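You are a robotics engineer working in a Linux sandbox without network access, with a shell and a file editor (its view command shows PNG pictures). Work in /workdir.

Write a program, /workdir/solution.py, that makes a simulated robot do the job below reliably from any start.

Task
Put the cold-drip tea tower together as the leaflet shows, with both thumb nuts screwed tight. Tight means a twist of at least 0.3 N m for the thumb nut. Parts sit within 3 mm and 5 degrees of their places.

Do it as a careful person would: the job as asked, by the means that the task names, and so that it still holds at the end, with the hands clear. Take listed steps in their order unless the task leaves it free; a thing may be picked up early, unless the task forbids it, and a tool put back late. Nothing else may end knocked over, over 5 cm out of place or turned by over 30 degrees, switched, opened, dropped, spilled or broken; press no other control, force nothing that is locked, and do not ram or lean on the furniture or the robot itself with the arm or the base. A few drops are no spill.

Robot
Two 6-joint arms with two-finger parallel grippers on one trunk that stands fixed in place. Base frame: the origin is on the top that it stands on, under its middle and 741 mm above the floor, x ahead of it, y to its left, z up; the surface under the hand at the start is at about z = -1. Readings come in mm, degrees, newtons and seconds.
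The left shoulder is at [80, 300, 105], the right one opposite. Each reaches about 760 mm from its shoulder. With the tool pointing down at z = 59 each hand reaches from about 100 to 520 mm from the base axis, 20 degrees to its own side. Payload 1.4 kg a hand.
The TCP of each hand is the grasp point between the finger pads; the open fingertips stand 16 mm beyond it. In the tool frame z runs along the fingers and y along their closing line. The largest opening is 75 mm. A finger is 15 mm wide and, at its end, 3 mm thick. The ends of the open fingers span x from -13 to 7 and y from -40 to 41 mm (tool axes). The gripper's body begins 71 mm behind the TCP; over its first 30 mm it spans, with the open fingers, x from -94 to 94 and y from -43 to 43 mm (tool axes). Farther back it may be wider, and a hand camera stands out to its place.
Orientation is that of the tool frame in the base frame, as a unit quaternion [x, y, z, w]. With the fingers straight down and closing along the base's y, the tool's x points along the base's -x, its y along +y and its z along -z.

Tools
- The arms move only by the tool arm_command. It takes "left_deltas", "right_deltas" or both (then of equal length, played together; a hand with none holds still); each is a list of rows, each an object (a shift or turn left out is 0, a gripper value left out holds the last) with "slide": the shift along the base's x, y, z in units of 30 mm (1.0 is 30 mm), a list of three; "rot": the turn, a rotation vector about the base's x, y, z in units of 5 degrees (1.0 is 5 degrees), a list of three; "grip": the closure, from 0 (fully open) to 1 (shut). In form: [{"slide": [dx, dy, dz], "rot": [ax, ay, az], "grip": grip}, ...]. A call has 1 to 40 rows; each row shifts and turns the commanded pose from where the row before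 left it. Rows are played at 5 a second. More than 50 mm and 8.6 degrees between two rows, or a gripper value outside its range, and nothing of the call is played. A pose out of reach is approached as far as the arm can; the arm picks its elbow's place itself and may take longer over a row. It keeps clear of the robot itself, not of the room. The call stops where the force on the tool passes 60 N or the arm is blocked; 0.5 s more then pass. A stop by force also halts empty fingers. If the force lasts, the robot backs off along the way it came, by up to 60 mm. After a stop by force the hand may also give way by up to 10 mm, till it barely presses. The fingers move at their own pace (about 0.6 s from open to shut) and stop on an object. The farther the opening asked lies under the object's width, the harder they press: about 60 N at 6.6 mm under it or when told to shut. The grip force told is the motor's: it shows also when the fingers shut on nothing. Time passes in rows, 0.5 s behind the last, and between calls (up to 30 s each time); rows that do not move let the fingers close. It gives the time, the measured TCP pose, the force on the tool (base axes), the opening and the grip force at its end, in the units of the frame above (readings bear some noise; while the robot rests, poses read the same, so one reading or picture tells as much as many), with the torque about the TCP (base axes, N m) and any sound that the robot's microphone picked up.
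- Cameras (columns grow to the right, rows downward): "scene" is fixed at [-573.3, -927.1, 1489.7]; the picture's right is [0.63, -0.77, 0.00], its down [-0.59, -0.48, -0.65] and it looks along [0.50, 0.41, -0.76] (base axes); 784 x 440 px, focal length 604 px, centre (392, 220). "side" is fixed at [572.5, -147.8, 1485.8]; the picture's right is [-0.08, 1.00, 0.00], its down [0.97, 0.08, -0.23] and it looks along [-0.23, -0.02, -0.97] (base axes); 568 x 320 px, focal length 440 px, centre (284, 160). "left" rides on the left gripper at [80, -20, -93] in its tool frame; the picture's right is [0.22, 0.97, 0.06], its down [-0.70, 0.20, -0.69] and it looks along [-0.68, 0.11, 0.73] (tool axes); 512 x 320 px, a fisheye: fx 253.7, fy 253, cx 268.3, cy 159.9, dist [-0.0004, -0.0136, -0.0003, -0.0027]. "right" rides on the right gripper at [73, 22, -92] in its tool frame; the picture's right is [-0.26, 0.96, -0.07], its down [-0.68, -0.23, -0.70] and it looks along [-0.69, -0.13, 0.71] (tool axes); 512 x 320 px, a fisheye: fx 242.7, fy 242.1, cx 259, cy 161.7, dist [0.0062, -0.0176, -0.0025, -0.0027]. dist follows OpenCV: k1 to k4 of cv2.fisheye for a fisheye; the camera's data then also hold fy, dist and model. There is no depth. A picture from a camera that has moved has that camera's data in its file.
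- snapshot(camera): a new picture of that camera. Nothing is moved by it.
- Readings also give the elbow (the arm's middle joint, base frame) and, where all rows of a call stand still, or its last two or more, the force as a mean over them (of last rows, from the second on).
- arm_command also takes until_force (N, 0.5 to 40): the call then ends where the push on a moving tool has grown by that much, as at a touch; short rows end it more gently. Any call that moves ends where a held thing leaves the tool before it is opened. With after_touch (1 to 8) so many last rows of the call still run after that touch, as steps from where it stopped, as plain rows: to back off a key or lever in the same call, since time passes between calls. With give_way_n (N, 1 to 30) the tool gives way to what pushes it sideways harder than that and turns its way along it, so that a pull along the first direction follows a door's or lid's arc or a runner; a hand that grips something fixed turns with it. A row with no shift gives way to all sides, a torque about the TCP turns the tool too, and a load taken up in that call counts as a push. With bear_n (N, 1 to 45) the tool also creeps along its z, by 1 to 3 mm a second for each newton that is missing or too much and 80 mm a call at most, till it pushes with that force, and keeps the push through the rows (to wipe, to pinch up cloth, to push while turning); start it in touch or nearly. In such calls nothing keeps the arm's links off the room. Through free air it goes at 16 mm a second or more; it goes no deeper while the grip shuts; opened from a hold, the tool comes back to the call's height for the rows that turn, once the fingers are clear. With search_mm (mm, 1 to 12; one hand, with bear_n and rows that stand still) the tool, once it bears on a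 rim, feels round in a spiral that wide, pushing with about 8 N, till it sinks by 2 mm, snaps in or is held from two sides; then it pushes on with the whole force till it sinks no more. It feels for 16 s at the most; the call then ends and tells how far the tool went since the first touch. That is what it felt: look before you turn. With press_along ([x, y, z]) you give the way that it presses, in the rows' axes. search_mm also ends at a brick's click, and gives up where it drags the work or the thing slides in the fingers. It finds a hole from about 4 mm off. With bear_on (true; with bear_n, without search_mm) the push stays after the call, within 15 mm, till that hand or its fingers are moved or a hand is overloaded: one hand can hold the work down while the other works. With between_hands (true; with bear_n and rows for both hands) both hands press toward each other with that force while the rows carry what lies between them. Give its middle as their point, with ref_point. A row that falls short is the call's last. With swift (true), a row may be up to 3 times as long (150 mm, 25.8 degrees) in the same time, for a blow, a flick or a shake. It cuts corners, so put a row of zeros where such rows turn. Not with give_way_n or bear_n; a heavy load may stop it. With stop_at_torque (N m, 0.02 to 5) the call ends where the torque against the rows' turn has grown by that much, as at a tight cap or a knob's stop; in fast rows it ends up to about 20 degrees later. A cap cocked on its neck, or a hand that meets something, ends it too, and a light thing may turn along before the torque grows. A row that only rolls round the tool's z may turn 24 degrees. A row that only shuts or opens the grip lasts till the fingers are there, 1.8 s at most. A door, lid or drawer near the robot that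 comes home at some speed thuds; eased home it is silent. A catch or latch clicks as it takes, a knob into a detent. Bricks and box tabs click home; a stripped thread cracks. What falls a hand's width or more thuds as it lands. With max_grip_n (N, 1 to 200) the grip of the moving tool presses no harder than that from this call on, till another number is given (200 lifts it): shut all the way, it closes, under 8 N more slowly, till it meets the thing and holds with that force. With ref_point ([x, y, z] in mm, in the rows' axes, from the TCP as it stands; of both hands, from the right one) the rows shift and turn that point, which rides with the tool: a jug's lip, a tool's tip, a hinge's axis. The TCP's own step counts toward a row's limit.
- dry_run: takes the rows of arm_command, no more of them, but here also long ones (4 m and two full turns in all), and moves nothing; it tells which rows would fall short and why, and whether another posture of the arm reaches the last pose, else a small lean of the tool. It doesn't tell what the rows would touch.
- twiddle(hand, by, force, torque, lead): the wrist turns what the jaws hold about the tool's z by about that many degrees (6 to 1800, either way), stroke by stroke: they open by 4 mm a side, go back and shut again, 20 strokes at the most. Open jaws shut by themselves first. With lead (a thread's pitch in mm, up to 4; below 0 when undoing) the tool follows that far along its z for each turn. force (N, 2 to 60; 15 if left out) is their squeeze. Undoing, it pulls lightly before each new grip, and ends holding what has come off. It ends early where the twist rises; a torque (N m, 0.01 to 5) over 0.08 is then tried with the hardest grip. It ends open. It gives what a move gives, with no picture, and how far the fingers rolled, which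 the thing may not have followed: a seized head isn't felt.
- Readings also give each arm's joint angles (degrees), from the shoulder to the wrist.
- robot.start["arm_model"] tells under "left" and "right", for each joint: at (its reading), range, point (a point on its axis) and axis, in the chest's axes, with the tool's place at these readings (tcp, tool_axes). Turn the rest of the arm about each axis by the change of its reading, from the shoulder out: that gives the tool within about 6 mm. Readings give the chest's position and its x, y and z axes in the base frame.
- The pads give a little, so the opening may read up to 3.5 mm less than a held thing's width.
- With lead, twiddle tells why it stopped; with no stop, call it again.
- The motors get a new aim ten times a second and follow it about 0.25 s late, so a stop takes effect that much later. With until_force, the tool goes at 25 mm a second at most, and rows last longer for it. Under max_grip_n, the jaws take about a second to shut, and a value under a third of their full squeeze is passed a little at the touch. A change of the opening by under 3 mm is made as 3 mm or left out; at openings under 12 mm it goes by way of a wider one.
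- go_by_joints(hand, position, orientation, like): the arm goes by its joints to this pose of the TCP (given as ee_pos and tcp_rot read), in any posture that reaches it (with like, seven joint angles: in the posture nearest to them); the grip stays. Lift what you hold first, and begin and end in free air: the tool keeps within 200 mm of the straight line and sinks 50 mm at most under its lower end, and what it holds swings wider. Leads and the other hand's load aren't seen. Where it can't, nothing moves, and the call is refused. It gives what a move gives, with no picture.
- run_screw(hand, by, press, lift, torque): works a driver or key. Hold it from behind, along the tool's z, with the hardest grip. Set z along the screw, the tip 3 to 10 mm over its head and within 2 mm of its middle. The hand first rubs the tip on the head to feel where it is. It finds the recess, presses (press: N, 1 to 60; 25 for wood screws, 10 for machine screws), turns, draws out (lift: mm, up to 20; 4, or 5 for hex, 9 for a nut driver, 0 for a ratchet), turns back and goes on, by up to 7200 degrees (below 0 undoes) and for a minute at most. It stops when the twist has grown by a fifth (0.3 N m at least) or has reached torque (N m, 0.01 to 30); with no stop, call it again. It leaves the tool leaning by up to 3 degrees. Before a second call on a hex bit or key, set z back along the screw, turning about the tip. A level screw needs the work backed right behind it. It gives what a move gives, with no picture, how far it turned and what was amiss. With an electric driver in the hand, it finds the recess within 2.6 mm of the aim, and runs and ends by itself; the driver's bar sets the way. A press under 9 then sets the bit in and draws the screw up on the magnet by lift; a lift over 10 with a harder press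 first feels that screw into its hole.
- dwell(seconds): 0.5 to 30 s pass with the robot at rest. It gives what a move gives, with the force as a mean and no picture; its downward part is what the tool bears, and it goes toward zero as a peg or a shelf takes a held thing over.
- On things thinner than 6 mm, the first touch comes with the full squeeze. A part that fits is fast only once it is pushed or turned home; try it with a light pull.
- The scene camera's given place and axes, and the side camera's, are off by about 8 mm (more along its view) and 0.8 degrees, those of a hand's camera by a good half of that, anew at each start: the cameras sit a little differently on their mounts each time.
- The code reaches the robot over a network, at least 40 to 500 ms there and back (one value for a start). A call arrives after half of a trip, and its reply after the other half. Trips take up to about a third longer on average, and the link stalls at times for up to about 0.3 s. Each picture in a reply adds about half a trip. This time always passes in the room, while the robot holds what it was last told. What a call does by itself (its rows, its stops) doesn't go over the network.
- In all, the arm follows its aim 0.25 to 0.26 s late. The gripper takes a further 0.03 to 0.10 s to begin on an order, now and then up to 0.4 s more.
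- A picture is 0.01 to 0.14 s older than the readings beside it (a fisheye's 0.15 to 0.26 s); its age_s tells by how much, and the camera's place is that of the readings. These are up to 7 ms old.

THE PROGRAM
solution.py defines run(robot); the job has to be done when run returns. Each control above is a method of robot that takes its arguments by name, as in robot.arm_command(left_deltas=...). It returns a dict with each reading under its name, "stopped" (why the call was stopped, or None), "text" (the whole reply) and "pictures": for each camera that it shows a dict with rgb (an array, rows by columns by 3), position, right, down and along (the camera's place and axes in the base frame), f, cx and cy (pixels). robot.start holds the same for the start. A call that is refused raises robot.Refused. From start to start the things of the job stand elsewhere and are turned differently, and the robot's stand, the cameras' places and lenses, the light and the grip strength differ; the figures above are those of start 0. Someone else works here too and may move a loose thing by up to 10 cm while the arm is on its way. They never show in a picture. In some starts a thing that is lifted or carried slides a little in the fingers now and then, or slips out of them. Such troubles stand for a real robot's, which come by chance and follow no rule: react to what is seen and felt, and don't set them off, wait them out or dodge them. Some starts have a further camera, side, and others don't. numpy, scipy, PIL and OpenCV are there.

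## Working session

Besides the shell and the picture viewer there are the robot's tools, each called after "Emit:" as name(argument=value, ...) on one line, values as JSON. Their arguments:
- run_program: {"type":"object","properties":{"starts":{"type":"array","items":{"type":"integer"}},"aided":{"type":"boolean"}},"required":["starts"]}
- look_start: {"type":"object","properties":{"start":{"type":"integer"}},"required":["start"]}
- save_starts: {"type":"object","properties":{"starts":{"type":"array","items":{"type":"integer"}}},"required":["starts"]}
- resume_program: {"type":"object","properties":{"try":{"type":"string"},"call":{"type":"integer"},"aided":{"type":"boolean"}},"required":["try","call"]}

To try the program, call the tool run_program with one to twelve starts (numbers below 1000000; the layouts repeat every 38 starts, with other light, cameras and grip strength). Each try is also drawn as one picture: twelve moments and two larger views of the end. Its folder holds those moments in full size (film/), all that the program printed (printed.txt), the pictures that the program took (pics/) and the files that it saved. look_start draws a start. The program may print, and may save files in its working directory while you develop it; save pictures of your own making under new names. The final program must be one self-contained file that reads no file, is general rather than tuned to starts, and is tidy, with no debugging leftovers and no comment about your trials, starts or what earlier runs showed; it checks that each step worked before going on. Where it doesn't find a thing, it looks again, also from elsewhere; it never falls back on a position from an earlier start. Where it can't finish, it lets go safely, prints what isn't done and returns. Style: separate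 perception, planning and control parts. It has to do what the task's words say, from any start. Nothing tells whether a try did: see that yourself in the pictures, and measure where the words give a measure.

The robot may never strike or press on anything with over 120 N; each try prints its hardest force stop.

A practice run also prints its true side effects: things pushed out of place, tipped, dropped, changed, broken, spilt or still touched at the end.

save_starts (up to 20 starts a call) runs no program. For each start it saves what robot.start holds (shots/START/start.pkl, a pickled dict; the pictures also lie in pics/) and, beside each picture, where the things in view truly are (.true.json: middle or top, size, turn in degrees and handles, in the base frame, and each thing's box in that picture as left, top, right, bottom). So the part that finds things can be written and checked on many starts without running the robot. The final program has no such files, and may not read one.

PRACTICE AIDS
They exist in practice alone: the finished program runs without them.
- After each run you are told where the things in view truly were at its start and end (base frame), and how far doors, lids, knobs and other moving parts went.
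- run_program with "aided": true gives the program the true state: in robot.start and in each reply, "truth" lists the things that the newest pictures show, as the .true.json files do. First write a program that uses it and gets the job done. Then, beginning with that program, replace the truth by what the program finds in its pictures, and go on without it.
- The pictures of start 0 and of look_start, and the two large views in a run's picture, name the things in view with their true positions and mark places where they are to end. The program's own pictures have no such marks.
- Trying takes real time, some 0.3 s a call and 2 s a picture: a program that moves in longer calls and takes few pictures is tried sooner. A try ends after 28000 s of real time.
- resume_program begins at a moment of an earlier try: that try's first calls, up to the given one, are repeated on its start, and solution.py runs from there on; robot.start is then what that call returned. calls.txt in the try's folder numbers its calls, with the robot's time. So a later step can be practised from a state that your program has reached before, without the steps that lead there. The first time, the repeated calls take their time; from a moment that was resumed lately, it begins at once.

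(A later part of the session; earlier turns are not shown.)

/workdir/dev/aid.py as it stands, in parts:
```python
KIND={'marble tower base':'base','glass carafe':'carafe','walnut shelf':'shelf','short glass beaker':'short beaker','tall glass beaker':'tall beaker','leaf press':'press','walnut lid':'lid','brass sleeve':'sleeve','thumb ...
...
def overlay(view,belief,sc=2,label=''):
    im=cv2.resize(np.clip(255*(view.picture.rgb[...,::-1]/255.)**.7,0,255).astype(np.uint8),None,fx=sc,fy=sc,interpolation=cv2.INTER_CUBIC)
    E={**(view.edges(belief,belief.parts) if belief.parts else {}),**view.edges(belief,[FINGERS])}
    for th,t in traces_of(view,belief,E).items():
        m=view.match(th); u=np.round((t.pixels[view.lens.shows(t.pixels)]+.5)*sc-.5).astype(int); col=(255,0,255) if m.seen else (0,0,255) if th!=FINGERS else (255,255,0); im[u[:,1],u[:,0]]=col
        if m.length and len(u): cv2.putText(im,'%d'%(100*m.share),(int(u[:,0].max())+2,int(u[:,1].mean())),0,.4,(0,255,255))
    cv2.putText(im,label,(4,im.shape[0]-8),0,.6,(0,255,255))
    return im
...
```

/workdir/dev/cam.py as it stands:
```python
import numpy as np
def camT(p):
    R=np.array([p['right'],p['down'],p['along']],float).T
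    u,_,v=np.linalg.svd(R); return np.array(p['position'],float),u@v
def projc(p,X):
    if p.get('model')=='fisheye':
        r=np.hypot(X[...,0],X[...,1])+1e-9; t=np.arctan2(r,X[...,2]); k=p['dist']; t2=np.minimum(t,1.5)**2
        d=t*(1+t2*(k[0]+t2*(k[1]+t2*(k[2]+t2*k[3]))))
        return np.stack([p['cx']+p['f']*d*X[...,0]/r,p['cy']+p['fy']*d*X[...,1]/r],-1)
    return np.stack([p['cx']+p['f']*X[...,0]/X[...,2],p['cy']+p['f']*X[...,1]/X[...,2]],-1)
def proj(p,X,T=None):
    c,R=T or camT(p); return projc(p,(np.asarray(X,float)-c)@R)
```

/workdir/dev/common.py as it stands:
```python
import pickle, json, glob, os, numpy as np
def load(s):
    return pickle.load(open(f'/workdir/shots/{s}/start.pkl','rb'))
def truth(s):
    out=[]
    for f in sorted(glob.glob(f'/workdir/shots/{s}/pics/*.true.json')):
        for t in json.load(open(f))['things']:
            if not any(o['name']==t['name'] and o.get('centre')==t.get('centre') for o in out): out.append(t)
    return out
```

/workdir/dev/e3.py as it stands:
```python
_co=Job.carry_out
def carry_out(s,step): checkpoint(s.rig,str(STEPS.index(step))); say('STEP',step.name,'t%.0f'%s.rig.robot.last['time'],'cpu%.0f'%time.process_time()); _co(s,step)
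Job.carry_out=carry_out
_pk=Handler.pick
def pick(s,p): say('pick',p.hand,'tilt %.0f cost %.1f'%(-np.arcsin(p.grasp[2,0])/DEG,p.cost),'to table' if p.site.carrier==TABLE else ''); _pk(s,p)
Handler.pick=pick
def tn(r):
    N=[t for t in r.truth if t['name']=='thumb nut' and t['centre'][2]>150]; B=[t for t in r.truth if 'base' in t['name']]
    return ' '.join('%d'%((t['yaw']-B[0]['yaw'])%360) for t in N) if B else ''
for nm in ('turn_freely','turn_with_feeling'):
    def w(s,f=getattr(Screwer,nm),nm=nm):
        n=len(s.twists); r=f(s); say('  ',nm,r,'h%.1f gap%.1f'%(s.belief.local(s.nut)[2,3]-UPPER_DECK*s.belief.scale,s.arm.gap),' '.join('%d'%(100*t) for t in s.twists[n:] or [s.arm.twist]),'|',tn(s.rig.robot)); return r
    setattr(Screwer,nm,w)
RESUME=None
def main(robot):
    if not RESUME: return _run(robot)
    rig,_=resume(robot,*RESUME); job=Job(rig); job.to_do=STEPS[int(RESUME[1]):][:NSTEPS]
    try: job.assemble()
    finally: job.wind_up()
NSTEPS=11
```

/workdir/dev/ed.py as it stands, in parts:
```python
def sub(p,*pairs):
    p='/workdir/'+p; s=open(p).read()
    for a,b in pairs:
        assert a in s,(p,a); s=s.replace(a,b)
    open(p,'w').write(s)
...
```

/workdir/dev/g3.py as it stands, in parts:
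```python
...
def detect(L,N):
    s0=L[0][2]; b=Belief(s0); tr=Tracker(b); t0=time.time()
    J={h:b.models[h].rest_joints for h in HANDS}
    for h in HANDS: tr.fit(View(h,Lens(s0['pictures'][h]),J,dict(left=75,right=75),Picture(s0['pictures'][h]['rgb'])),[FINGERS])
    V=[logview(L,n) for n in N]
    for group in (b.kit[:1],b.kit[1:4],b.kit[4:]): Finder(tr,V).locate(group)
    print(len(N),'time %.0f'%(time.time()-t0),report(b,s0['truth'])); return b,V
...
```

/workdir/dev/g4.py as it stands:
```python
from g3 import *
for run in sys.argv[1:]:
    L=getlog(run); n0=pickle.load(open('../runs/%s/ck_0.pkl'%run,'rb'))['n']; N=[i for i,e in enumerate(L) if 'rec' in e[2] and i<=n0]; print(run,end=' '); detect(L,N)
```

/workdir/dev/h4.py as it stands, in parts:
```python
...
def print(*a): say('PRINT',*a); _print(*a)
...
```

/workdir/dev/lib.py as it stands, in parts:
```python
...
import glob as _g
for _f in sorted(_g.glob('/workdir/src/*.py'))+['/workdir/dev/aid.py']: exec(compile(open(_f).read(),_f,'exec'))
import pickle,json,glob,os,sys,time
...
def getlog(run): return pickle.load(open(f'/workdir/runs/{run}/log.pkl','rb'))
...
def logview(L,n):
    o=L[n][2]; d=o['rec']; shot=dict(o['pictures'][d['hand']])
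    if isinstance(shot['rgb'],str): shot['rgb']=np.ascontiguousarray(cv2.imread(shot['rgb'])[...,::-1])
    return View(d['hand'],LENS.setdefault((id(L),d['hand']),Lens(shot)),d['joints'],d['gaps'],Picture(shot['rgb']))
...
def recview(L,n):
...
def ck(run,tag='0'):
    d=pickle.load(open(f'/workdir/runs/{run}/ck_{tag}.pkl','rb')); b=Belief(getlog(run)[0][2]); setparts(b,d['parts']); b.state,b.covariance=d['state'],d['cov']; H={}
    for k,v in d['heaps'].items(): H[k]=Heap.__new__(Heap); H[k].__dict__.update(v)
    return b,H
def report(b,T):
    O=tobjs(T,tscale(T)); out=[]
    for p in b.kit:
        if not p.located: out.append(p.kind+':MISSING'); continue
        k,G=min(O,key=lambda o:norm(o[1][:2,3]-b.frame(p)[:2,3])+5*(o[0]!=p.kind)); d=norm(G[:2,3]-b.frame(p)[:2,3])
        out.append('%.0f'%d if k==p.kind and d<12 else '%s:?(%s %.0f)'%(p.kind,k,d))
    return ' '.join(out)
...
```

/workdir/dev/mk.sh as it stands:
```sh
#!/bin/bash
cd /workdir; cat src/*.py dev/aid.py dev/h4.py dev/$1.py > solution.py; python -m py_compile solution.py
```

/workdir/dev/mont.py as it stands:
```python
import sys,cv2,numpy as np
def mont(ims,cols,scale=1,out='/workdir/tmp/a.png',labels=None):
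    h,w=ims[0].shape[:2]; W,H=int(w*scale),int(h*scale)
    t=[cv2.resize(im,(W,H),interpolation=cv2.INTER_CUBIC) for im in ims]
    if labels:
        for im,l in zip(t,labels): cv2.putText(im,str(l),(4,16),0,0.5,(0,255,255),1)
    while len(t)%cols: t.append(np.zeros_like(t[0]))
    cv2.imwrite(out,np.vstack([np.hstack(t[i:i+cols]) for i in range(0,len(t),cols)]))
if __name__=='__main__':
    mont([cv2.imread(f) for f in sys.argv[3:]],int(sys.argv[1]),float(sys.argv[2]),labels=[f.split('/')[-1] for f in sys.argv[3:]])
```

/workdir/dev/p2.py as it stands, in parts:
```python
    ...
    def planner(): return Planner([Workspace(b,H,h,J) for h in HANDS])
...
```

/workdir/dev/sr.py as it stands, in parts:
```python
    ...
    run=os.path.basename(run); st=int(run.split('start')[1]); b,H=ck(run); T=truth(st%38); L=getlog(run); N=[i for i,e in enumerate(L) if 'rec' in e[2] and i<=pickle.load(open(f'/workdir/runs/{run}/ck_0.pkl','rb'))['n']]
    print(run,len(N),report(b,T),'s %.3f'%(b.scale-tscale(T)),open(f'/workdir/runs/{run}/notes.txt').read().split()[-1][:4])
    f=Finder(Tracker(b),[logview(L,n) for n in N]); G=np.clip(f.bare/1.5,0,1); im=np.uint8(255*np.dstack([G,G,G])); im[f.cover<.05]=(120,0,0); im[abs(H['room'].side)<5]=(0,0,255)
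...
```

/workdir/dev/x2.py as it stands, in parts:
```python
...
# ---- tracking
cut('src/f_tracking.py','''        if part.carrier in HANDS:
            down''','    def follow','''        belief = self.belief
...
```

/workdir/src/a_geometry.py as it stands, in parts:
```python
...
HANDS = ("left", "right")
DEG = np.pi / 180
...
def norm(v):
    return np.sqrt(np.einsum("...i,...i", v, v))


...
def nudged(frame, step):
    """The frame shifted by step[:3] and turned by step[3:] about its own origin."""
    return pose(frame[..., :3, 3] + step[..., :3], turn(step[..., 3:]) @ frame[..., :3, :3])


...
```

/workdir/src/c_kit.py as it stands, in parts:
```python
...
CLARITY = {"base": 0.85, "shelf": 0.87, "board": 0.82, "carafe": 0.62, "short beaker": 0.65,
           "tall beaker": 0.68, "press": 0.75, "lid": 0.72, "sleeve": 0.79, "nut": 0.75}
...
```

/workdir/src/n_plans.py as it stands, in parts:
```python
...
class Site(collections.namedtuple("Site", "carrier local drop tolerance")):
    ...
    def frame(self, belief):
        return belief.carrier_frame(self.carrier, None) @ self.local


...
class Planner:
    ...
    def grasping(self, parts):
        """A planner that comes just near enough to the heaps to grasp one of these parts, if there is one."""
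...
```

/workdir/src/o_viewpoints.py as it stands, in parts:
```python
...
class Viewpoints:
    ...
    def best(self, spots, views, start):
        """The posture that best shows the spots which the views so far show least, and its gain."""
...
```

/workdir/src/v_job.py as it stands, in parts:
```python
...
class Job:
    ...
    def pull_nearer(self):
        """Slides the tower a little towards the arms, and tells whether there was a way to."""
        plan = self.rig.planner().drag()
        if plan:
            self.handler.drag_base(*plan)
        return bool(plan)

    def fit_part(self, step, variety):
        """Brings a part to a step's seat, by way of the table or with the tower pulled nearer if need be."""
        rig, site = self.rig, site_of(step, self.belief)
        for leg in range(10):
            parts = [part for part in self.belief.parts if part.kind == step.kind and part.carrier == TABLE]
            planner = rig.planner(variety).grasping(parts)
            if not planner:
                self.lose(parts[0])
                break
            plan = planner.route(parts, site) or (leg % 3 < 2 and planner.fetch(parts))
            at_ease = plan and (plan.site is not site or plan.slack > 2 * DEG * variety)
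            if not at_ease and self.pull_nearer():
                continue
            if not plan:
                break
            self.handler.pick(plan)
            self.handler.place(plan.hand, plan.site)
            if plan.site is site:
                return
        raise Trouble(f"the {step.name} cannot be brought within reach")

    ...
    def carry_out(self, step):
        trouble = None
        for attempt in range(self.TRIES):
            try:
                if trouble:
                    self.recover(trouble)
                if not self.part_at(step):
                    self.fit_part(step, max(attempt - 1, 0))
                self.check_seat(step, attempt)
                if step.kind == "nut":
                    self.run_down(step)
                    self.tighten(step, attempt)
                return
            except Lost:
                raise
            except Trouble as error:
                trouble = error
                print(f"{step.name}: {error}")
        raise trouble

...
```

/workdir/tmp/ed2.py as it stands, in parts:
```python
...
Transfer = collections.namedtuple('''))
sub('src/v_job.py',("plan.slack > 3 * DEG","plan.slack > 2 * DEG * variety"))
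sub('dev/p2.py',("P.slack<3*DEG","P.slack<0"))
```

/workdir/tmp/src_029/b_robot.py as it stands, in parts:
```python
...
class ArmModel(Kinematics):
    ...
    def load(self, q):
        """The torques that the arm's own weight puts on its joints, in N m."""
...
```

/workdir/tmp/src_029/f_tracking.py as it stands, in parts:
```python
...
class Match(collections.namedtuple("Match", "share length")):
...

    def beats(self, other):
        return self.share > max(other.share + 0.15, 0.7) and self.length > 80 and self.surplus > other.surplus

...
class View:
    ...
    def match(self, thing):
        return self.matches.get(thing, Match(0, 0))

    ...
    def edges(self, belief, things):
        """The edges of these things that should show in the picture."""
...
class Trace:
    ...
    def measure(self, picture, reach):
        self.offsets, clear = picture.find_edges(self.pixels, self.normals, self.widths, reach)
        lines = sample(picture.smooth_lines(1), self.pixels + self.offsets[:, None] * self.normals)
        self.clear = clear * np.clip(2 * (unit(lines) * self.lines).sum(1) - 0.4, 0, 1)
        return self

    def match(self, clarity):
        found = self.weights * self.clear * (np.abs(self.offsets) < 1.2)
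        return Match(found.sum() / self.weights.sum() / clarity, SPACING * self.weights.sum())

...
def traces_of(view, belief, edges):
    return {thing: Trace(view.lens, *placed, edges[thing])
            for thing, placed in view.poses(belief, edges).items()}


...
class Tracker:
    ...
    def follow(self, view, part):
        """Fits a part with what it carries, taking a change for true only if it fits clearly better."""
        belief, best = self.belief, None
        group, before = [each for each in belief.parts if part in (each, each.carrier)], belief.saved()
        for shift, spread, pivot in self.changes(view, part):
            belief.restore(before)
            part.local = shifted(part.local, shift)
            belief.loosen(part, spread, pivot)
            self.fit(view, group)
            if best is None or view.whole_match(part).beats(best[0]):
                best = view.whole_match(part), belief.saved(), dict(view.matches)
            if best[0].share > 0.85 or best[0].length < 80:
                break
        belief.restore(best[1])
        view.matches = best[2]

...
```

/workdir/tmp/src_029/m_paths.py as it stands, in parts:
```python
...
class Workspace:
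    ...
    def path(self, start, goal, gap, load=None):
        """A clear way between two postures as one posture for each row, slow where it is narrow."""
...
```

View /workdir/tmp/a.png

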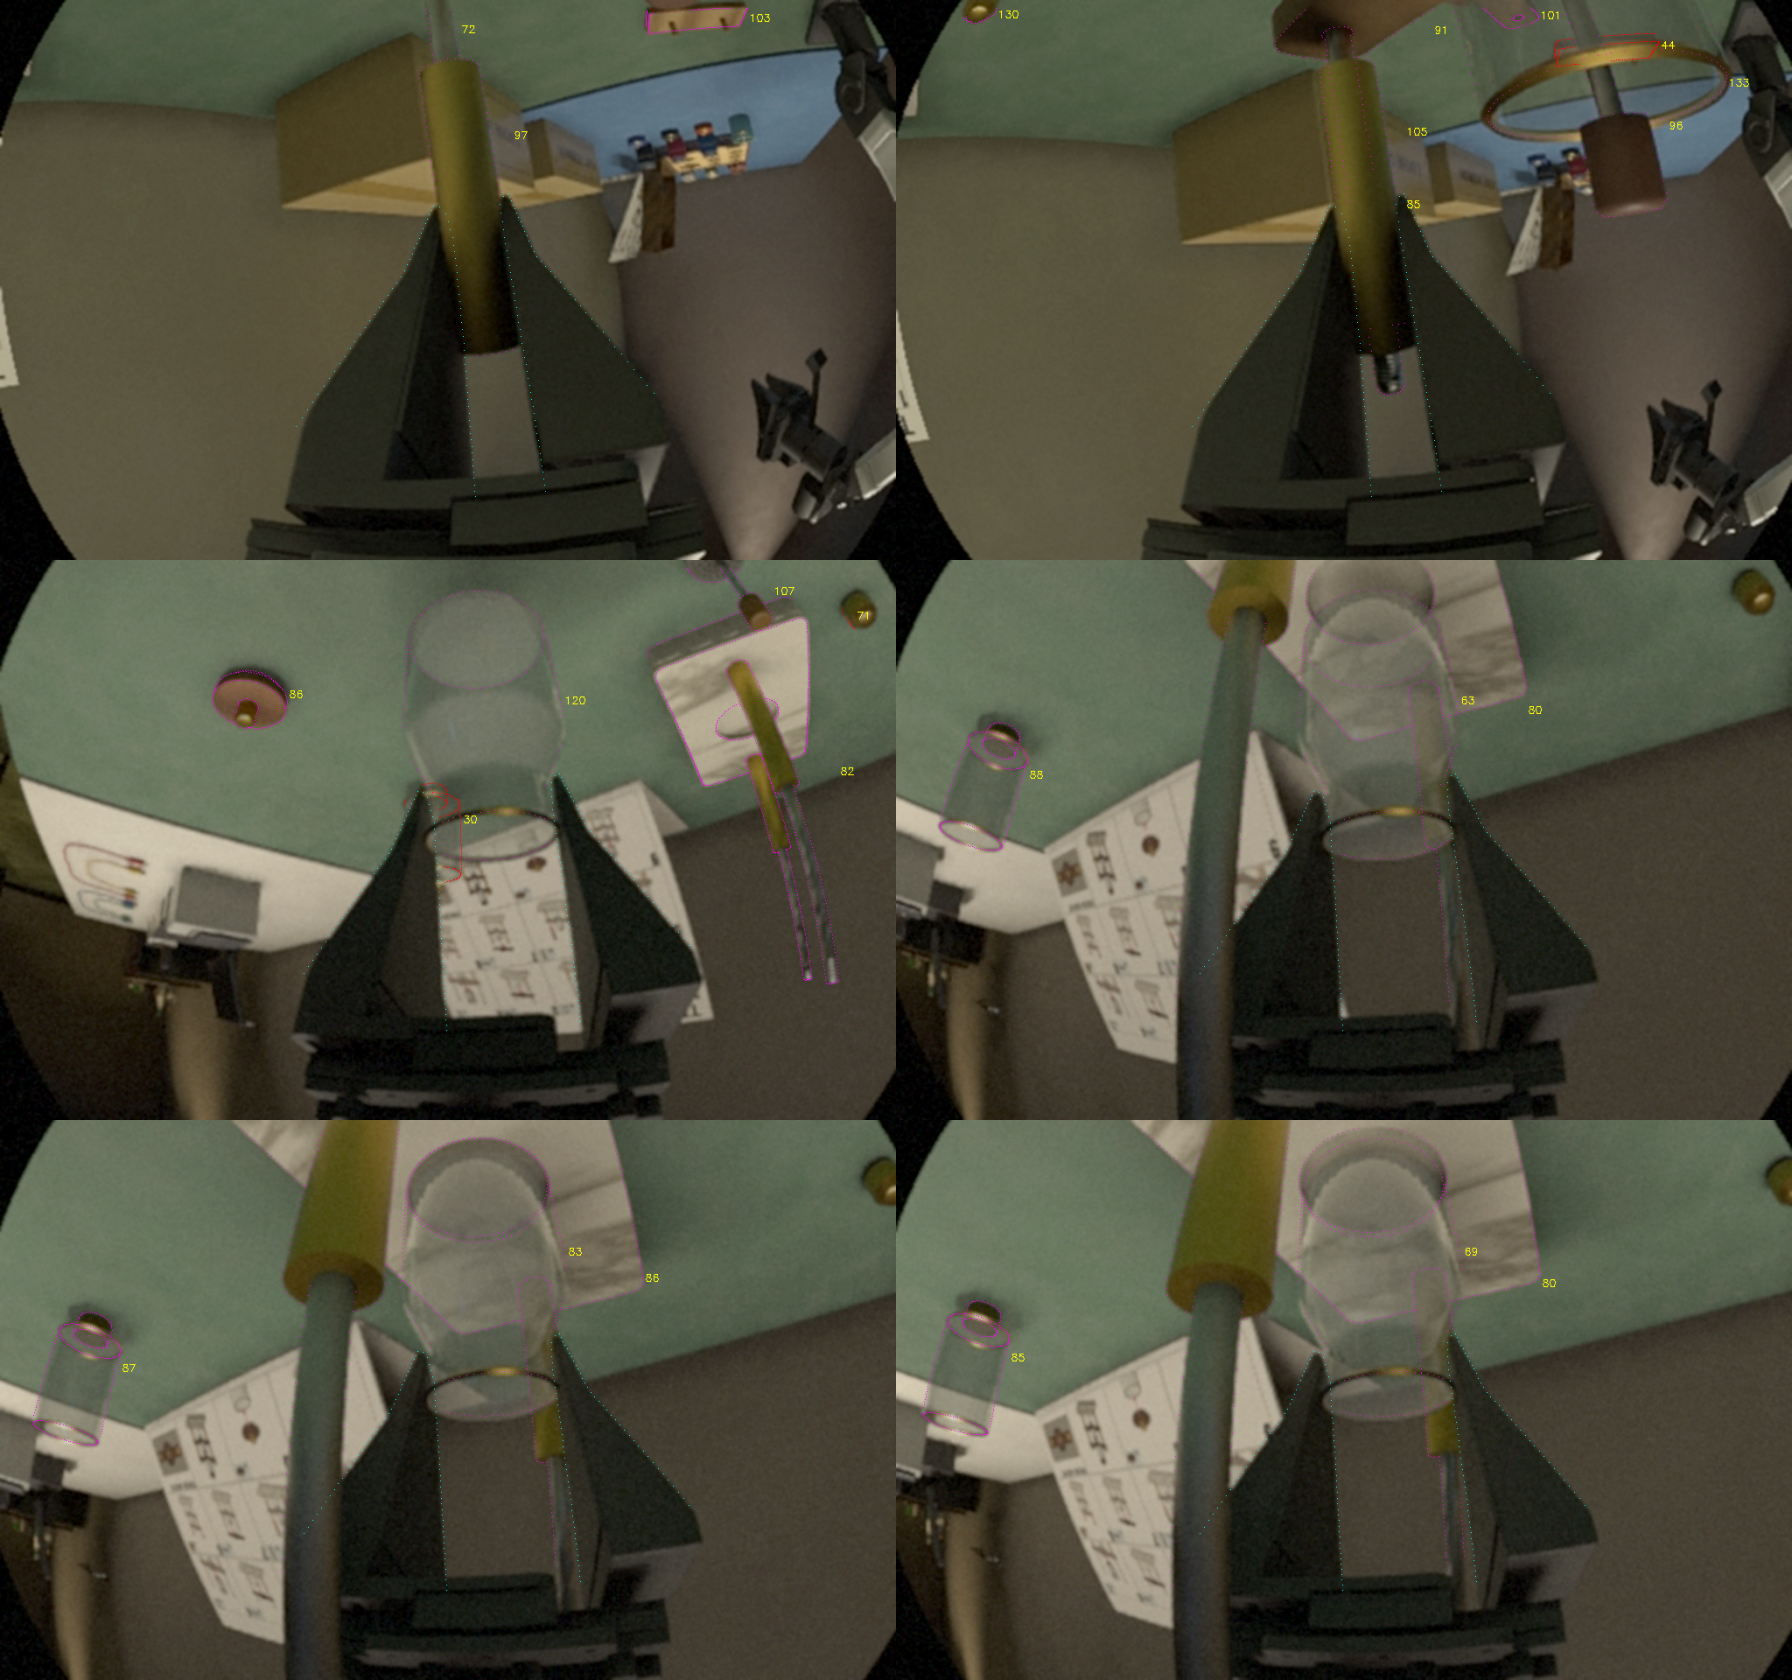

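```bash
cd /workdir/dev && cat > v4.py <<'E'
from lib import *
import multiprocessing as mp, re
def job(run):
    try: L=getlog(run)
    except Exception: return []
    err={}
    for l in open(f'/workdir/runs/{run}/notes.txt'):
        m=re.match(r'  look (\d+) .*?\| .*?err\[([^\]]*)\]',l)
        if m: err[int(m[1])]=np.array(m[2].split(),float)
    ns=[n for n in range(len(L)) if 'rec' in L[n][2]]; out=[]
    for a,n in zip(ns,ns[1:]):
        A,B=L[a][2]['rec'],L[n][2]['rec']
        for i,((k,c,l),(k2,c2,l2)) in enumerate(zip(A['parts'],B['parts'])):
            if c in HANDS and c2==c and B['hand']==c and a in err and n in err:
                sl=slice(62+6*i,68+6*i); Fa,Fb=nudged(l,A['state'][sl]),nudged(l2,B['state'][sl]); d=norm(Fa[:3,3]-Fb[:3,3])
                if d>2.5:
                    b,v=recview(L,n); p=b.kit[i]; va=logview(L,a)
                    def sc(v):
                        E=v.edges(b,[p])
                        return traces_of(v,b,E)[p].measure(v.picture,2).match(CLARITY[k]).share if E else 0
                    new,newprev=sc(v),sc(va); p.local=l; b.state[sl]=A['state'][sl]; old,oldprev=sc(v),sc(va)
                    out.append('%s %d %-12s jump %.1f derr %.1f err %.1f->%.1f | now old %.2f new %.2f | prev old %.2f new %.2f'%(run,n,k,d,norm(err[n]-err[a]),norm(err[a]),norm(err[n]),old,new,oldprev,newprev))
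    return out
runs=[os.path.basename(r) for r in sorted(glob.glob('/workdir/runs/02[5-9]_start*')) if os.path.isdir(r)]
for l in sorted(sum(mp.Pool(2).map(job,runs),[]),key=lambda l:l.split()[2]): print(l)
E
time python v4.py
```

```text
026_start10 92 carafe       jump 3.4 derr 7.1 err 1.9->8.1 | now old 0.78 new 1.04 | prev old 1.03 new 0.85
026_start10 127 carafe       jump 7.1 derr 6.3 err 2.4->8.6 | now old 0.25 new 1.04 | prev old 1.06 new 0.27
026_start10 136 carafe       jump 8.5 derr 9.4 err 11.7->2.7 | now old 0.59 new 0.88 | prev old 0.70 new 0.74
026_start10 180 carafe       jump 2.8 derr 7.2 err 1.4->8.1 | now old 0.52 new 0.95 | prev old 0.94 new 0.56
026_start11 56 carafe       jump 4.8 derr 9.5 err 0.9->9.8 | now old 0.68 new 0.99 | prev old 1.35 new 0.66
026_start12 91 carafe       jump 4.2 derr 2.5 err 2.4->0.7 | now old 0.81 new 1.14 | prev old 1.04 new 0.20
026_start12 109 carafe       jump 5.3 derr 1.4 err 1.1->2.0 | now old 0.46 new 0.97 | prev old 1.11 new 0.52
026_start12 117 carafe       jump 3.2 derr 2.8 err 2.9->1.4 | now old 0.86 new 0.96 | prev old 1.00 new 0.89
026_start12 126 carafe       jump 7.4 derr 2.3 err 2.7->1.4 | now old 0.51 new 0.86 | prev old 0.99 new 0.96
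026_start7 60 carafe       jump 2.7 derr 1.1 err 1.6->1.7 | now old 0.76 new 0.89 | prev old 0.78 new 0.70
026_start7 68 carafe       jump 3.5 derr 2.4 err 2.2->0.8 | now old 0.67 new 0.86 | prev old 0.77 new 0.95
026_start7 78 carafe       jump 9.8 derr 4.1 err 3.2->0.8 | now old 0.10 new 0.70 | prev old 0.94 new 0.19
026_start7 100 carafe       jump 4.2 derr 5.0 err 0.7->5.6 | now old 0.44 new 0.82 | prev old 0.92 new 0.21
026_start7 130 carafe       jump 2.8 derr 0.6 err 3.6->3.0 | now old 0.58 new 0.98 | prev old 0.99 new 0.53
026_start7 135 carafe       jump 4.5 derr 6.1 err 2.5->8.4 | now old 0.15 new 0.85 | prev old 0.94 new 0.28
026_start7 161 carafe       jump 5.7 derr 2.7 err 5.4->8.0 | now old 0.22 new 0.96 | prev old 0.84 new 0.21
026_start7 177 carafe       jump 3.6 derr 1.2 err 3.9->3.1 | now old 0.37 new 0.95 | prev old 0.98 new 0.50
026_start7 182 carafe       jump 4.3 derr 1.3 err 3.1->2.6 | now old 0.24 new 0.93 | prev old 0.95 new 0.28
026_start7 185 carafe       jump 3.5 derr 2.5 err 2.6->1.3 | now old 0.44 new 0.88 | prev old 0.93 new 0.60
026_start7 189 carafe       jump 6.5 derr 1.4 err 1.3->0.9 | now old 0.61 new 0.78 | prev old 0.98 new 0.38
026_start7 234 carafe       jump 9.6 derr 3.3 err 2.1->1.6 | now old 0.25 new 0.84 | prev old 0.91 new 0.29
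026_start7 280 carafe       jump 3.2 derr 3.9 err 4.2->7.6 | now old 0.39 new 0.95 | prev old 0.92 new 0.22
026_start7 329 carafe       jump 3.2 derr 4.1 err 6.7->3.1 | now old 0.50 new 1.04 | prev old 0.69 new 0.15
026_start7 334 carafe       jump 4.2 derr 1.2 err 3.1->3.4 | now old 0.29 new 0.97 | prev old 1.04 new 0.48
026_start7 411 carafe       jump 10.3 derr 3.8 err 4.0->1.2 | now old 0.35 new 0.90 | prev old 0.81 new 0.41
026_start7 487 carafe       jump 5.3 derr 2.9 err 2.1->3.3 | now old 0.26 new 0.94 | prev old 0.80 new 0.39
026_start7 525 carafe       jump 5.5 derr 1.0 err 3.6->3.5 | now old 0.41 new 0.91 | prev old 0.94 new 0.59
026_start7 562 carafe       jump 5.8 derr 0.9 err 2.6->2.5 | now old 0.56 new 1.11 | prev old 1.10 new 0.37
026_start7 582 carafe       jump 4.0 derr 0.9 err 2.8->2.9 | now old 0.64 new 1.12 | prev old 1.00 new 0.44
026_start9 101 carafe       jump 3.3 derr 2.5 err 3.5->5.9 | now old 0.84 new 1.02 | prev old 1.16 new 0.97
026_start9 119 carafe       jump 5.2 derr 3.4 err 5.4->3.0 | now old 0.46 new 1.12 | prev old 1.16 new 0.24
026_start9 132 carafe       jump 6.4 derr 12.3 err 10.2->5.2 | now old 0.22 new 0.78 | prev old 0.11 new 0.15
027_start11 52 carafe       jump 4.9 derr 4.7 err 1.7->6.1 | now old 0.63 new 0.99 | prev old 1.30 new 1.03
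027_start5 63 carafe       jump 9.0 derr 7.9 err 3.6->10.9 | now old 0.76 new 1.01 | prev old 0.97 new 1.08
027_start5 87 carafe       jump 3.5 derr 1.5 err 11.2->10.1 | now old 0.28 new 0.90 | prev old 1.13 new 0.50
027_start5 136 carafe       jump 4.1 derr 4.4 err 6.8->3.3 | now old 0.82 new 1.02 | prev old 0.93 new 0.97
027_start5 162 carafe       jump 4.7 derr 3.6 err 2.7->0.9 | now old 0.71 new 1.06 | prev old 1.06 new 0.42
027_start9 68 carafe       jump 3.0 derr 4.0 err 3.5->7.3 | now old 0.73 new 1.14 | prev old 1.08 new 0.71
028_start55 65 carafe       jump 6.7 derr 7.2 err 1.7->8.5 | now old 0.73 new 0.90 | prev old 0.81 new 0.65
028_start63 91 carafe       jump 2.7 derr 1.8 err 1.6->3.2 | now old 0.80 new 0.96 | prev old 0.72 new 0.72
029_start65 59 carafe       jump 8.3 derr 5.8 err 0.6->5.4 | now old 0.68 new 0.90 | prev old 0.88 new 0.85
029_start65 62 carafe       jump 7.6 derr 5.2 err 5.4->0.4 | now old 0.79 new 0.90 | prev old 0.90 new 0.76
029_start67 56 carafe       jump 5.3 derr 5.0 err 3.2->4.2 | now old 0.61 new 0.83 | prev old 1.18 new 0.76
029_start67 62 carafe       jump 13.4 derr 4.0 err 3.7->0.8 | now old 0.30 new 0.80 | prev old 0.84 new 0.10
029_start75 58 carafe       jump 6.8 derr 5.4 err 3.2->7.5 | now old 0.56 new 0.84 | prev old 0.62 new 0.61
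029_start75 77 carafe       jump 7.6 derr 7.2 err 6.7->3.9 | now old 0.64 new 0.86 | prev old 0.67 new 0.72
029_start75 83 carafe       jump 8.8 derr 9.2 err 3.9->8.9 | now old 0.75 new 0.92 | prev old 0.88 new 0.69
029_start75 130 carafe       jump 8.7 derr 8.7 err 4.7->6.9 | now old 0.56 new 0.78 | prev old 1.21 new 0.74
029_start77 63 carafe       jump 2.7 derr 0.9 err 1.7->1.4 | now old 0.57 new 1.10 | prev old 0.86 new 0.75
027_start17 542 nut          jump 4.4 derr 2.5 err 2.3->0.8 | now old 0.17 new 1.33 | prev old 1.15 new 0.06
027_start21 401 nut          jump 2.7 derr 0.7 err 0.2->0.8 | now old 0.01 new 1.03 | prev old 1.13 new 0.25
027_start21 724 nut          jump 2.8 derr 3.5 err 2.5->2.9 | now old 0.10 new 0.60 | prev old 0.59 new 0.14
027_start21 824 nut          jump 3.0 derr 2.3 err 2.5->2.7 | now old 0.62 new 0.46 | prev old 0.69 new 0.49
027_start21 882 nut          jump 3.4 derr 1.8 err 2.0->3.1 | now old 0.34 new 0.52 | prev old 0.41 new 0.56
027_start21 185 short beaker jump 3.3 derr 0.4 err 1.3->1.0 | now old 0.35 new 1.10 | prev old 1.21 new 0.24
028_start59 116 short beaker jump 45.0 derr 45.4 err 1.0->44.6 | now old 0.94 new 1.13 | prev old 0.94 new 1.18
028_start63 187 short beaker jump 4.7 derr 0.9 err 0.7->1.1 | now old 0.34 new 1.06 | prev old 1.22 new 0.57
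028_start63 191 short beaker jump 46.4 derr 47.1 err 1.1->47.0 | now old 0.88 new 1.06 | prev old 1.06 new 0.58
026_start2 256 sleeve       jump 10.4 derr 10.6 err 12.2->3.9 | now old 0.79 new 1.17 | prev old 0.81 new 1.16
026_start4 206 sleeve       jump 24.4 derr 24.6 err 0.6->25.2 | now old 0.80 new 0.79 | prev old 0.76 new 0.49
027_start12 193 sleeve       jump 5.0 derr 0.5 err 1.1->1.4 | now old 0.73 new 1.23 | prev old 1.16 new 0.61
027_start15 334 sleeve       jump 8.3 derr 7.9 err 8.8->2.7 | now old 0.97 new 1.20 | prev old 1.00 new 1.11
027_start15 350 sleeve       jump 4.8 derr 1.3 err 2.1->1.8 | now old 1.08 new 1.20 | prev old 1.11 new 1.21
027_start15 382 sleeve       jump 4.8 derr 3.7 err 6.0->8.8 | now old 1.07 new 1.10 | prev old 1.15 new 1.19
027_start15 394 sleeve       jump 17.1 derr 11.4 err 9.9->1.8 | now old 0.74 new 1.16 | prev old 1.14 new 1.05
027_start15 464 sleeve       jump 10.3 derr 9.9 err 10.1->1.7 | now old 0.93 new 1.13 | prev old 1.22 new 1.11
027_start17 440 sleeve       jump 5.3 derr 1.6 err 0.9->2.4 | now old 0.36 new 0.75 | prev old 0.75 new 0.09
027_start7 288 sleeve       jump 8.6 derr 6.2 err 0.7->5.6 | now old 0.49 new 0.75 | prev old 0.80 new 0.60
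028_start61 185 sleeve       jump 14.7 derr 14.1 err 1.2->14.7 | now old 0.71 new 0.76 | prev old 0.84 new 0.86
028_start61 267 sleeve       jump 12.7 derr 9.1 err 0.5->9.5 | now old 0.52 new 0.56 | prev old 0.91 new 0.55
029_start45 244 sleeve       jump 12.9 derr 9.8 err 1.3->8.7 | now old 0.84 new 1.06 | prev old 0.94 new 0.94
028_start54 658 tall beaker  jump 6.1 derr 0.6 err 2.3->2.0 | now old 0.26 new 1.16 | prev old 1.15 new 0.37
real	0m5.363s
user	0m9.121s
sys	0m0.437s
```

```bash
cd /workdir && grep -n "beats(" src/*.py dev/*.py; cat > tmp/ed3.py <<'E'
import sys; sys.path.insert(0,'/workdir/dev')
from ed import *
sub('src/f_tracking.py',
("""    def beats(self, other):
        return self.share > max(other.share + 0.15, 0.7)""","""    def beats(self, other, margin):
        return self.share > max(other.share + margin, 0.7)"""),
("""        belief, best = self.belief, None
        group,""","""        belief, best, margin = self.belief, None, 0.25 if part.carrier in HANDS else 0.15
        group,"""),
(".beats(best[0])",".beats(best[0], margin)"))
sub('src/v_job.py',
("def fit_part(self, step, variety):","def fit_part(self, step, attempt):"),
("planner = rig.planner(variety).grasping(parts)","planner = rig.planner(max(attempt - 1, 0)).grasping(parts)"),
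("""            at_ease = plan and (plan.site is not site or plan.slack > 2 * DEG * variety)
            if not at_ease and self.pull_nearer():
""","""            too_far = not plan or (attempt > 0 and plan.site is site and plan.slack < attempt * DEG)
            if too_far and self.pull_nearer():
"""),
("self.fit_part(step, max(attempt - 1, 0))","self.fit_part(step, attempt)"))
E
python tmp/ed3.py; cd dev; (timeout 560 python g4.py $(cd ../runs; ls -d 028_start*/ | tr -d /) > ../tmp/g4a.txt 2>&1 & timeout 560 python g4.py $(cd ../runs; ls -d 029_start*/ | tr -d /) > ../tmp/g4b.txt 2>&1; wait); cat ../tmp/g4a.txt ../tmp/g4b.txt | cut -c1-200
```

```text
src/f_tracking.py:26:    def beats(self, other):
src/f_tracking.py:279:            if best is None or view.whole_match(part).beats(best[0]):
028_start52 17 time 23 1 3 3 board:WRONG(sleeve 20) 4 4 3 2 2 3 3 1 1
028_start53 16 time 24 1 2 3 3 3 2 1 0 1 0 1 3 3
028_start54 17 time 27 1 2 3 3 3 4 2 1 0 1 1 2 3
028_start55 18 time 26 0 1 0 1 2 1 1 1 1 1 1 1 2
028_start56 15 time 26 0 1 1 1 2 1 2 1 0 1 0 2 1
028_start57 19 time 29 0 1 2 3 4 3 1 1 2 2 2 2 2
028_start58 16 time 27 2 2 3 3 3 3 1 1 2 1 0 1 1
028_start59 17 time 25 0 1 1 1 1 1 0 0 1 1 1 1 1
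028_start60 18 time 26 2 2 3 2 2 2 1 2 2 2 3 4 1
028_start61 19 time 28 1 0 1 1 2 2 0 1 1 1 1 0 0
028_start62 18 time 27 1 1 1 0 1 1 1 1 1 1 1 1 1
028_start63 31 time 28 0 1 1 1 1 0 1 2 1 1 1 1 0
029_start45 18 time 23 1 1 2 0 0 1 1 1 0 1 1 1 1
029_start65 16 time 24 1 1 2 1 1 1 2 1 1 0 0 2 2
029_start66 17 time 27 2 1 1 0 1 1 3 2 2 2 2 1 2
029_start67 17 time 27 1 1 0 1 0 1 2 2 2 1 1 4 2
029_start68 17 time 27 1 2 3 3 3 3 1 1 0 1 0 0 1
029_start69 18 time 27 1 1 1 1 1 1 1 2 2 2 1 1 3
029_start70 16 time 26 0 0 0 1 0 1 1 1 1 1 1 1 1
029_start73 16 time 25 1 1 1 2 2 2 1 1 1 1 1 2 2
029_start74 17 time 27 1 1 1 1 1 1 0 1 0 1 1 1 2
029_start75 16 time 24 1 1 2 board:WRONG(board 12) 12 sleeve:WRONG(sleeve 13) 2 1 1 1 2 2 3
029_start77 19 time 27 1 1 2 1 2 1 3 1 2 2 2 2 2
029_start95 17 time 28 1 1 1 2 2 3 1 1 2 2 2 2 1
```

```bash
cd /workdir/dev && cat g3.py; grep -h "sleeve.*err" ../runs/029_start75/notes.txt | head -2 | cut -c1-170; grep -h "sleeve.*err" ../runs/028_start52/notes.txt | head -2| cut -c1-170; sed "s#/workdir/src/#/workdir/tmp/src_029/#" lib.py > ../tmp/lib.py; cp g3.py g4.py ../tmp/; cd ../tmp; PYTHONPATH=/workdir/dev python g4.py 028_start52 029_start75; rm lib.py g3.py g4.py
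```

```text
from lib import *
np.set_printoptions(precision=1)
def report(b,T):
    O=tobjs(T,tscale(T)); out=[]
    for p in b.kit:
        if not p.located: out.append(p.kind+':MISSING'); continue
        k,G=min(O,key=lambda o:norm(o[1][:2,3]-b.frame(p)[:2,3])+5*(o[0]!=p.kind)); d=norm(G[:2,3]-b.frame(p)[:2,3])
        out.append('%.0f'%d if k==p.kind and d<12 else '%s:WRONG(%s %.0f)'%(p.kind,k,d))
    return ' '.join(out)
def detect(L,N):
    s0=L[0][2]; b=Belief(s0); tr=Tracker(b); t0=time.time()
    J={h:b.models[h].rest_joints for h in HANDS}
    for h in HANDS: tr.fit(View(h,Lens(s0['pictures'][h]),J,dict(left=75,right=75),Picture(s0['pictures'][h]['rgb'])),[FINGERS])
    V=[logview(L,n) for n in N]
    for group in (b.kit[:1],b.kit[1:4],b.kit[4:]): Finder(tr,V).locate(group)
    print(len(N),'time %.0f'%(time.time()-t0),report(b,s0['truth'])); return b,V
if __name__=='__main__':
  for run in sys.argv[1:]:
    L=getlog('017_start'+run); N=[i for i,e in enumerate(L) if 'rec' in e[2]]; print(run); detect(L,N[:10]); detect(L,N[:20])
  look 230 r t544 gap38.1 [0.1 0.2 2.5]  | sleeve 92%/176 [-205.3  391.5   10.4] lean 0.0 err[-4.7 -3.3 -0.6]
  look 233 r t548 gap38.1 [-2.7 -7.1 -0.4]  | sleeve 107%/262 [-205.3  391.9   10.3] lean 0.0 err[-4.6 -2.8 -0.6]
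  look 163 l t368 gap38.1 [ 1.4 -1.4 -0.3]  | sleeve 115%/226 [-46.3 524.3  10.5] lean 0.1 err[ 2.3  2.6 -0.4]
  look 166 l t372 gap38.1 [ 1.2 -1.2  1.7]  | sleeve 106%/265 [-46.3 524.5  10.5] lean 0.1 err[ 2.2  2.8 -0.4]Traceback (most recent call last):
  File "/workdir/tmp/g4.py", line 1, in <module>
    from g3 import *
  File "/workdir/tmp/g3.py", line 1, in <module>
    from lib import *
  File "/workdir/tmp/lib.py", line 3, in <module>
    for _f in sorted(_g.glob('/workdir/tmp/src_029/*.py'))+['/workdir/dev/aid.py']: exec(compile(open(_f).read(),_f,'exec'))
                                                                                    ~~~~^^^^^^^^^^^^^^^^^^^^^^^^^^^^^^^^^^^^
  File "/workdir/tmp/src_029/a_geometry.py", line 13, in <module>
    import cv2
ModuleNotFoundError: No module named 'cv2'
```

```bash
cd /workdir/dev && echo $PYTHONPATH; mkdir -p old; sed "s#/workdir/src/#/workdir/tmp/src_029/#" lib.py > old/lib.py; cp g3.py g4.py old/; PYTHONPATH=$PYTHONPATH:/workdir/dev python old/g4.py 028_start52 029_start75; cat > v5.py <<'E'
from g3 import *
ims=[]
for run in ('028_start52','029_start75'):
    L=getlog(run); n0=pickle.load(open('../runs/%s/ck_0.pkl'%run,'rb'))['n']; N=[i for i,e in enumerate(L) if 'rec' in e[2] and i<=n0]; b,V=detect(L,N)
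    B=b.kit[3]; print(b.frame(B)[:3,3],[t['centre'] for t in L[0][2]['truth'] if KIND.get(t['name'])=='board'], report(ck(run)[0],L[0][2]['truth']))
    for v in sorted(V,key=lambda v:-v.match(B).length)[:2]: ims.append(cv2.resize(overlay(v,b),(896,560),interpolation=cv2.INTER_AREA))
cv2.imwrite('/workdir/tmp/a.png',np.vstack([np.hstack(ims[i:i+2]) for i in range(0,len(ims),2)]))
E
python v5.py
```

```text
028_start52 17 time 25 1 2 2 board:WRONG(sleeve 22) 1 2 2 2 1 1 2 0 1
029_start75 16 time 23 1 2 2 board:WRONG(board 12) 12 sleeve:WRONG(sleeve 13) 2 1 1 1 1 3 2
17 time 25 1 3 3 board:WRONG(sleeve 20) 4 4 3 2 2 3 3 1 1
[149.2 658.2  -6.7] [] 1 3 3 board:WRONG(sleeve 20) 4 4 2 1 2 2 2 2 2
16 time 22 1 1 2 board:WRONG(board 12) 12 sleeve:WRONG(sleeve 13) 2 1 1 1 2 2 3
[371.3 215.9 -10.5] [[378.0, 226.0, 6.0]] 5 5 5 6 6 6 3 4 4 4 4 6 5
```

View /workdir/tmp/a.png

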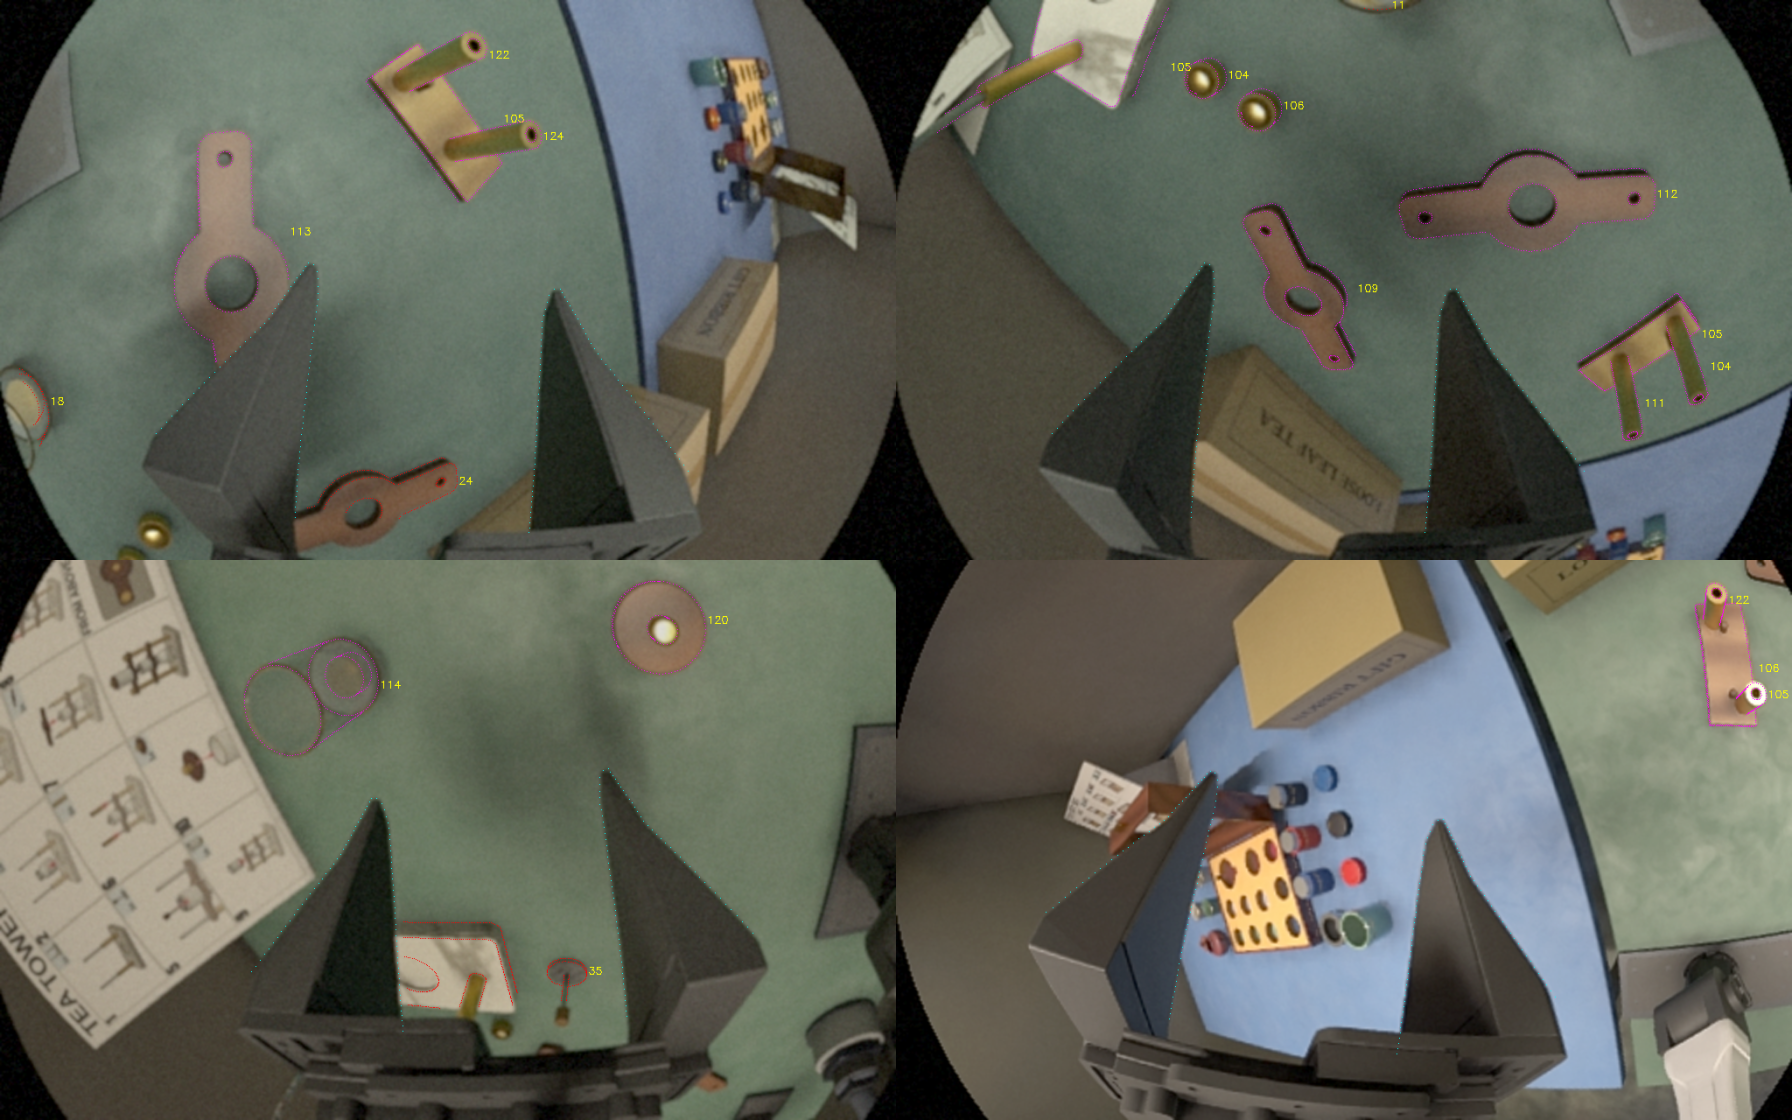

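```bash
cd /workdir && grep -n "RESUME\|NSTEPS" dev/e3.py | head -4; dev/mk.sh e3 && python -c "import solution" && awk 'length>120' src/*.py; rm -rf tmp/src_030; cp -r src tmp/src_030; df -h /workdir | tail -1
```

```text
14:RESUME=None
16:    if not RESUME: return _run(robot)
17:    rig,_=resume(robot,*RESUME); job=Job(rig); job.to_do=STEPS[int(RESUME[1]):][:NSTEPS]
20:NSTEPS=11
/dev/vda        252G  8.6G   73G  11% /
```

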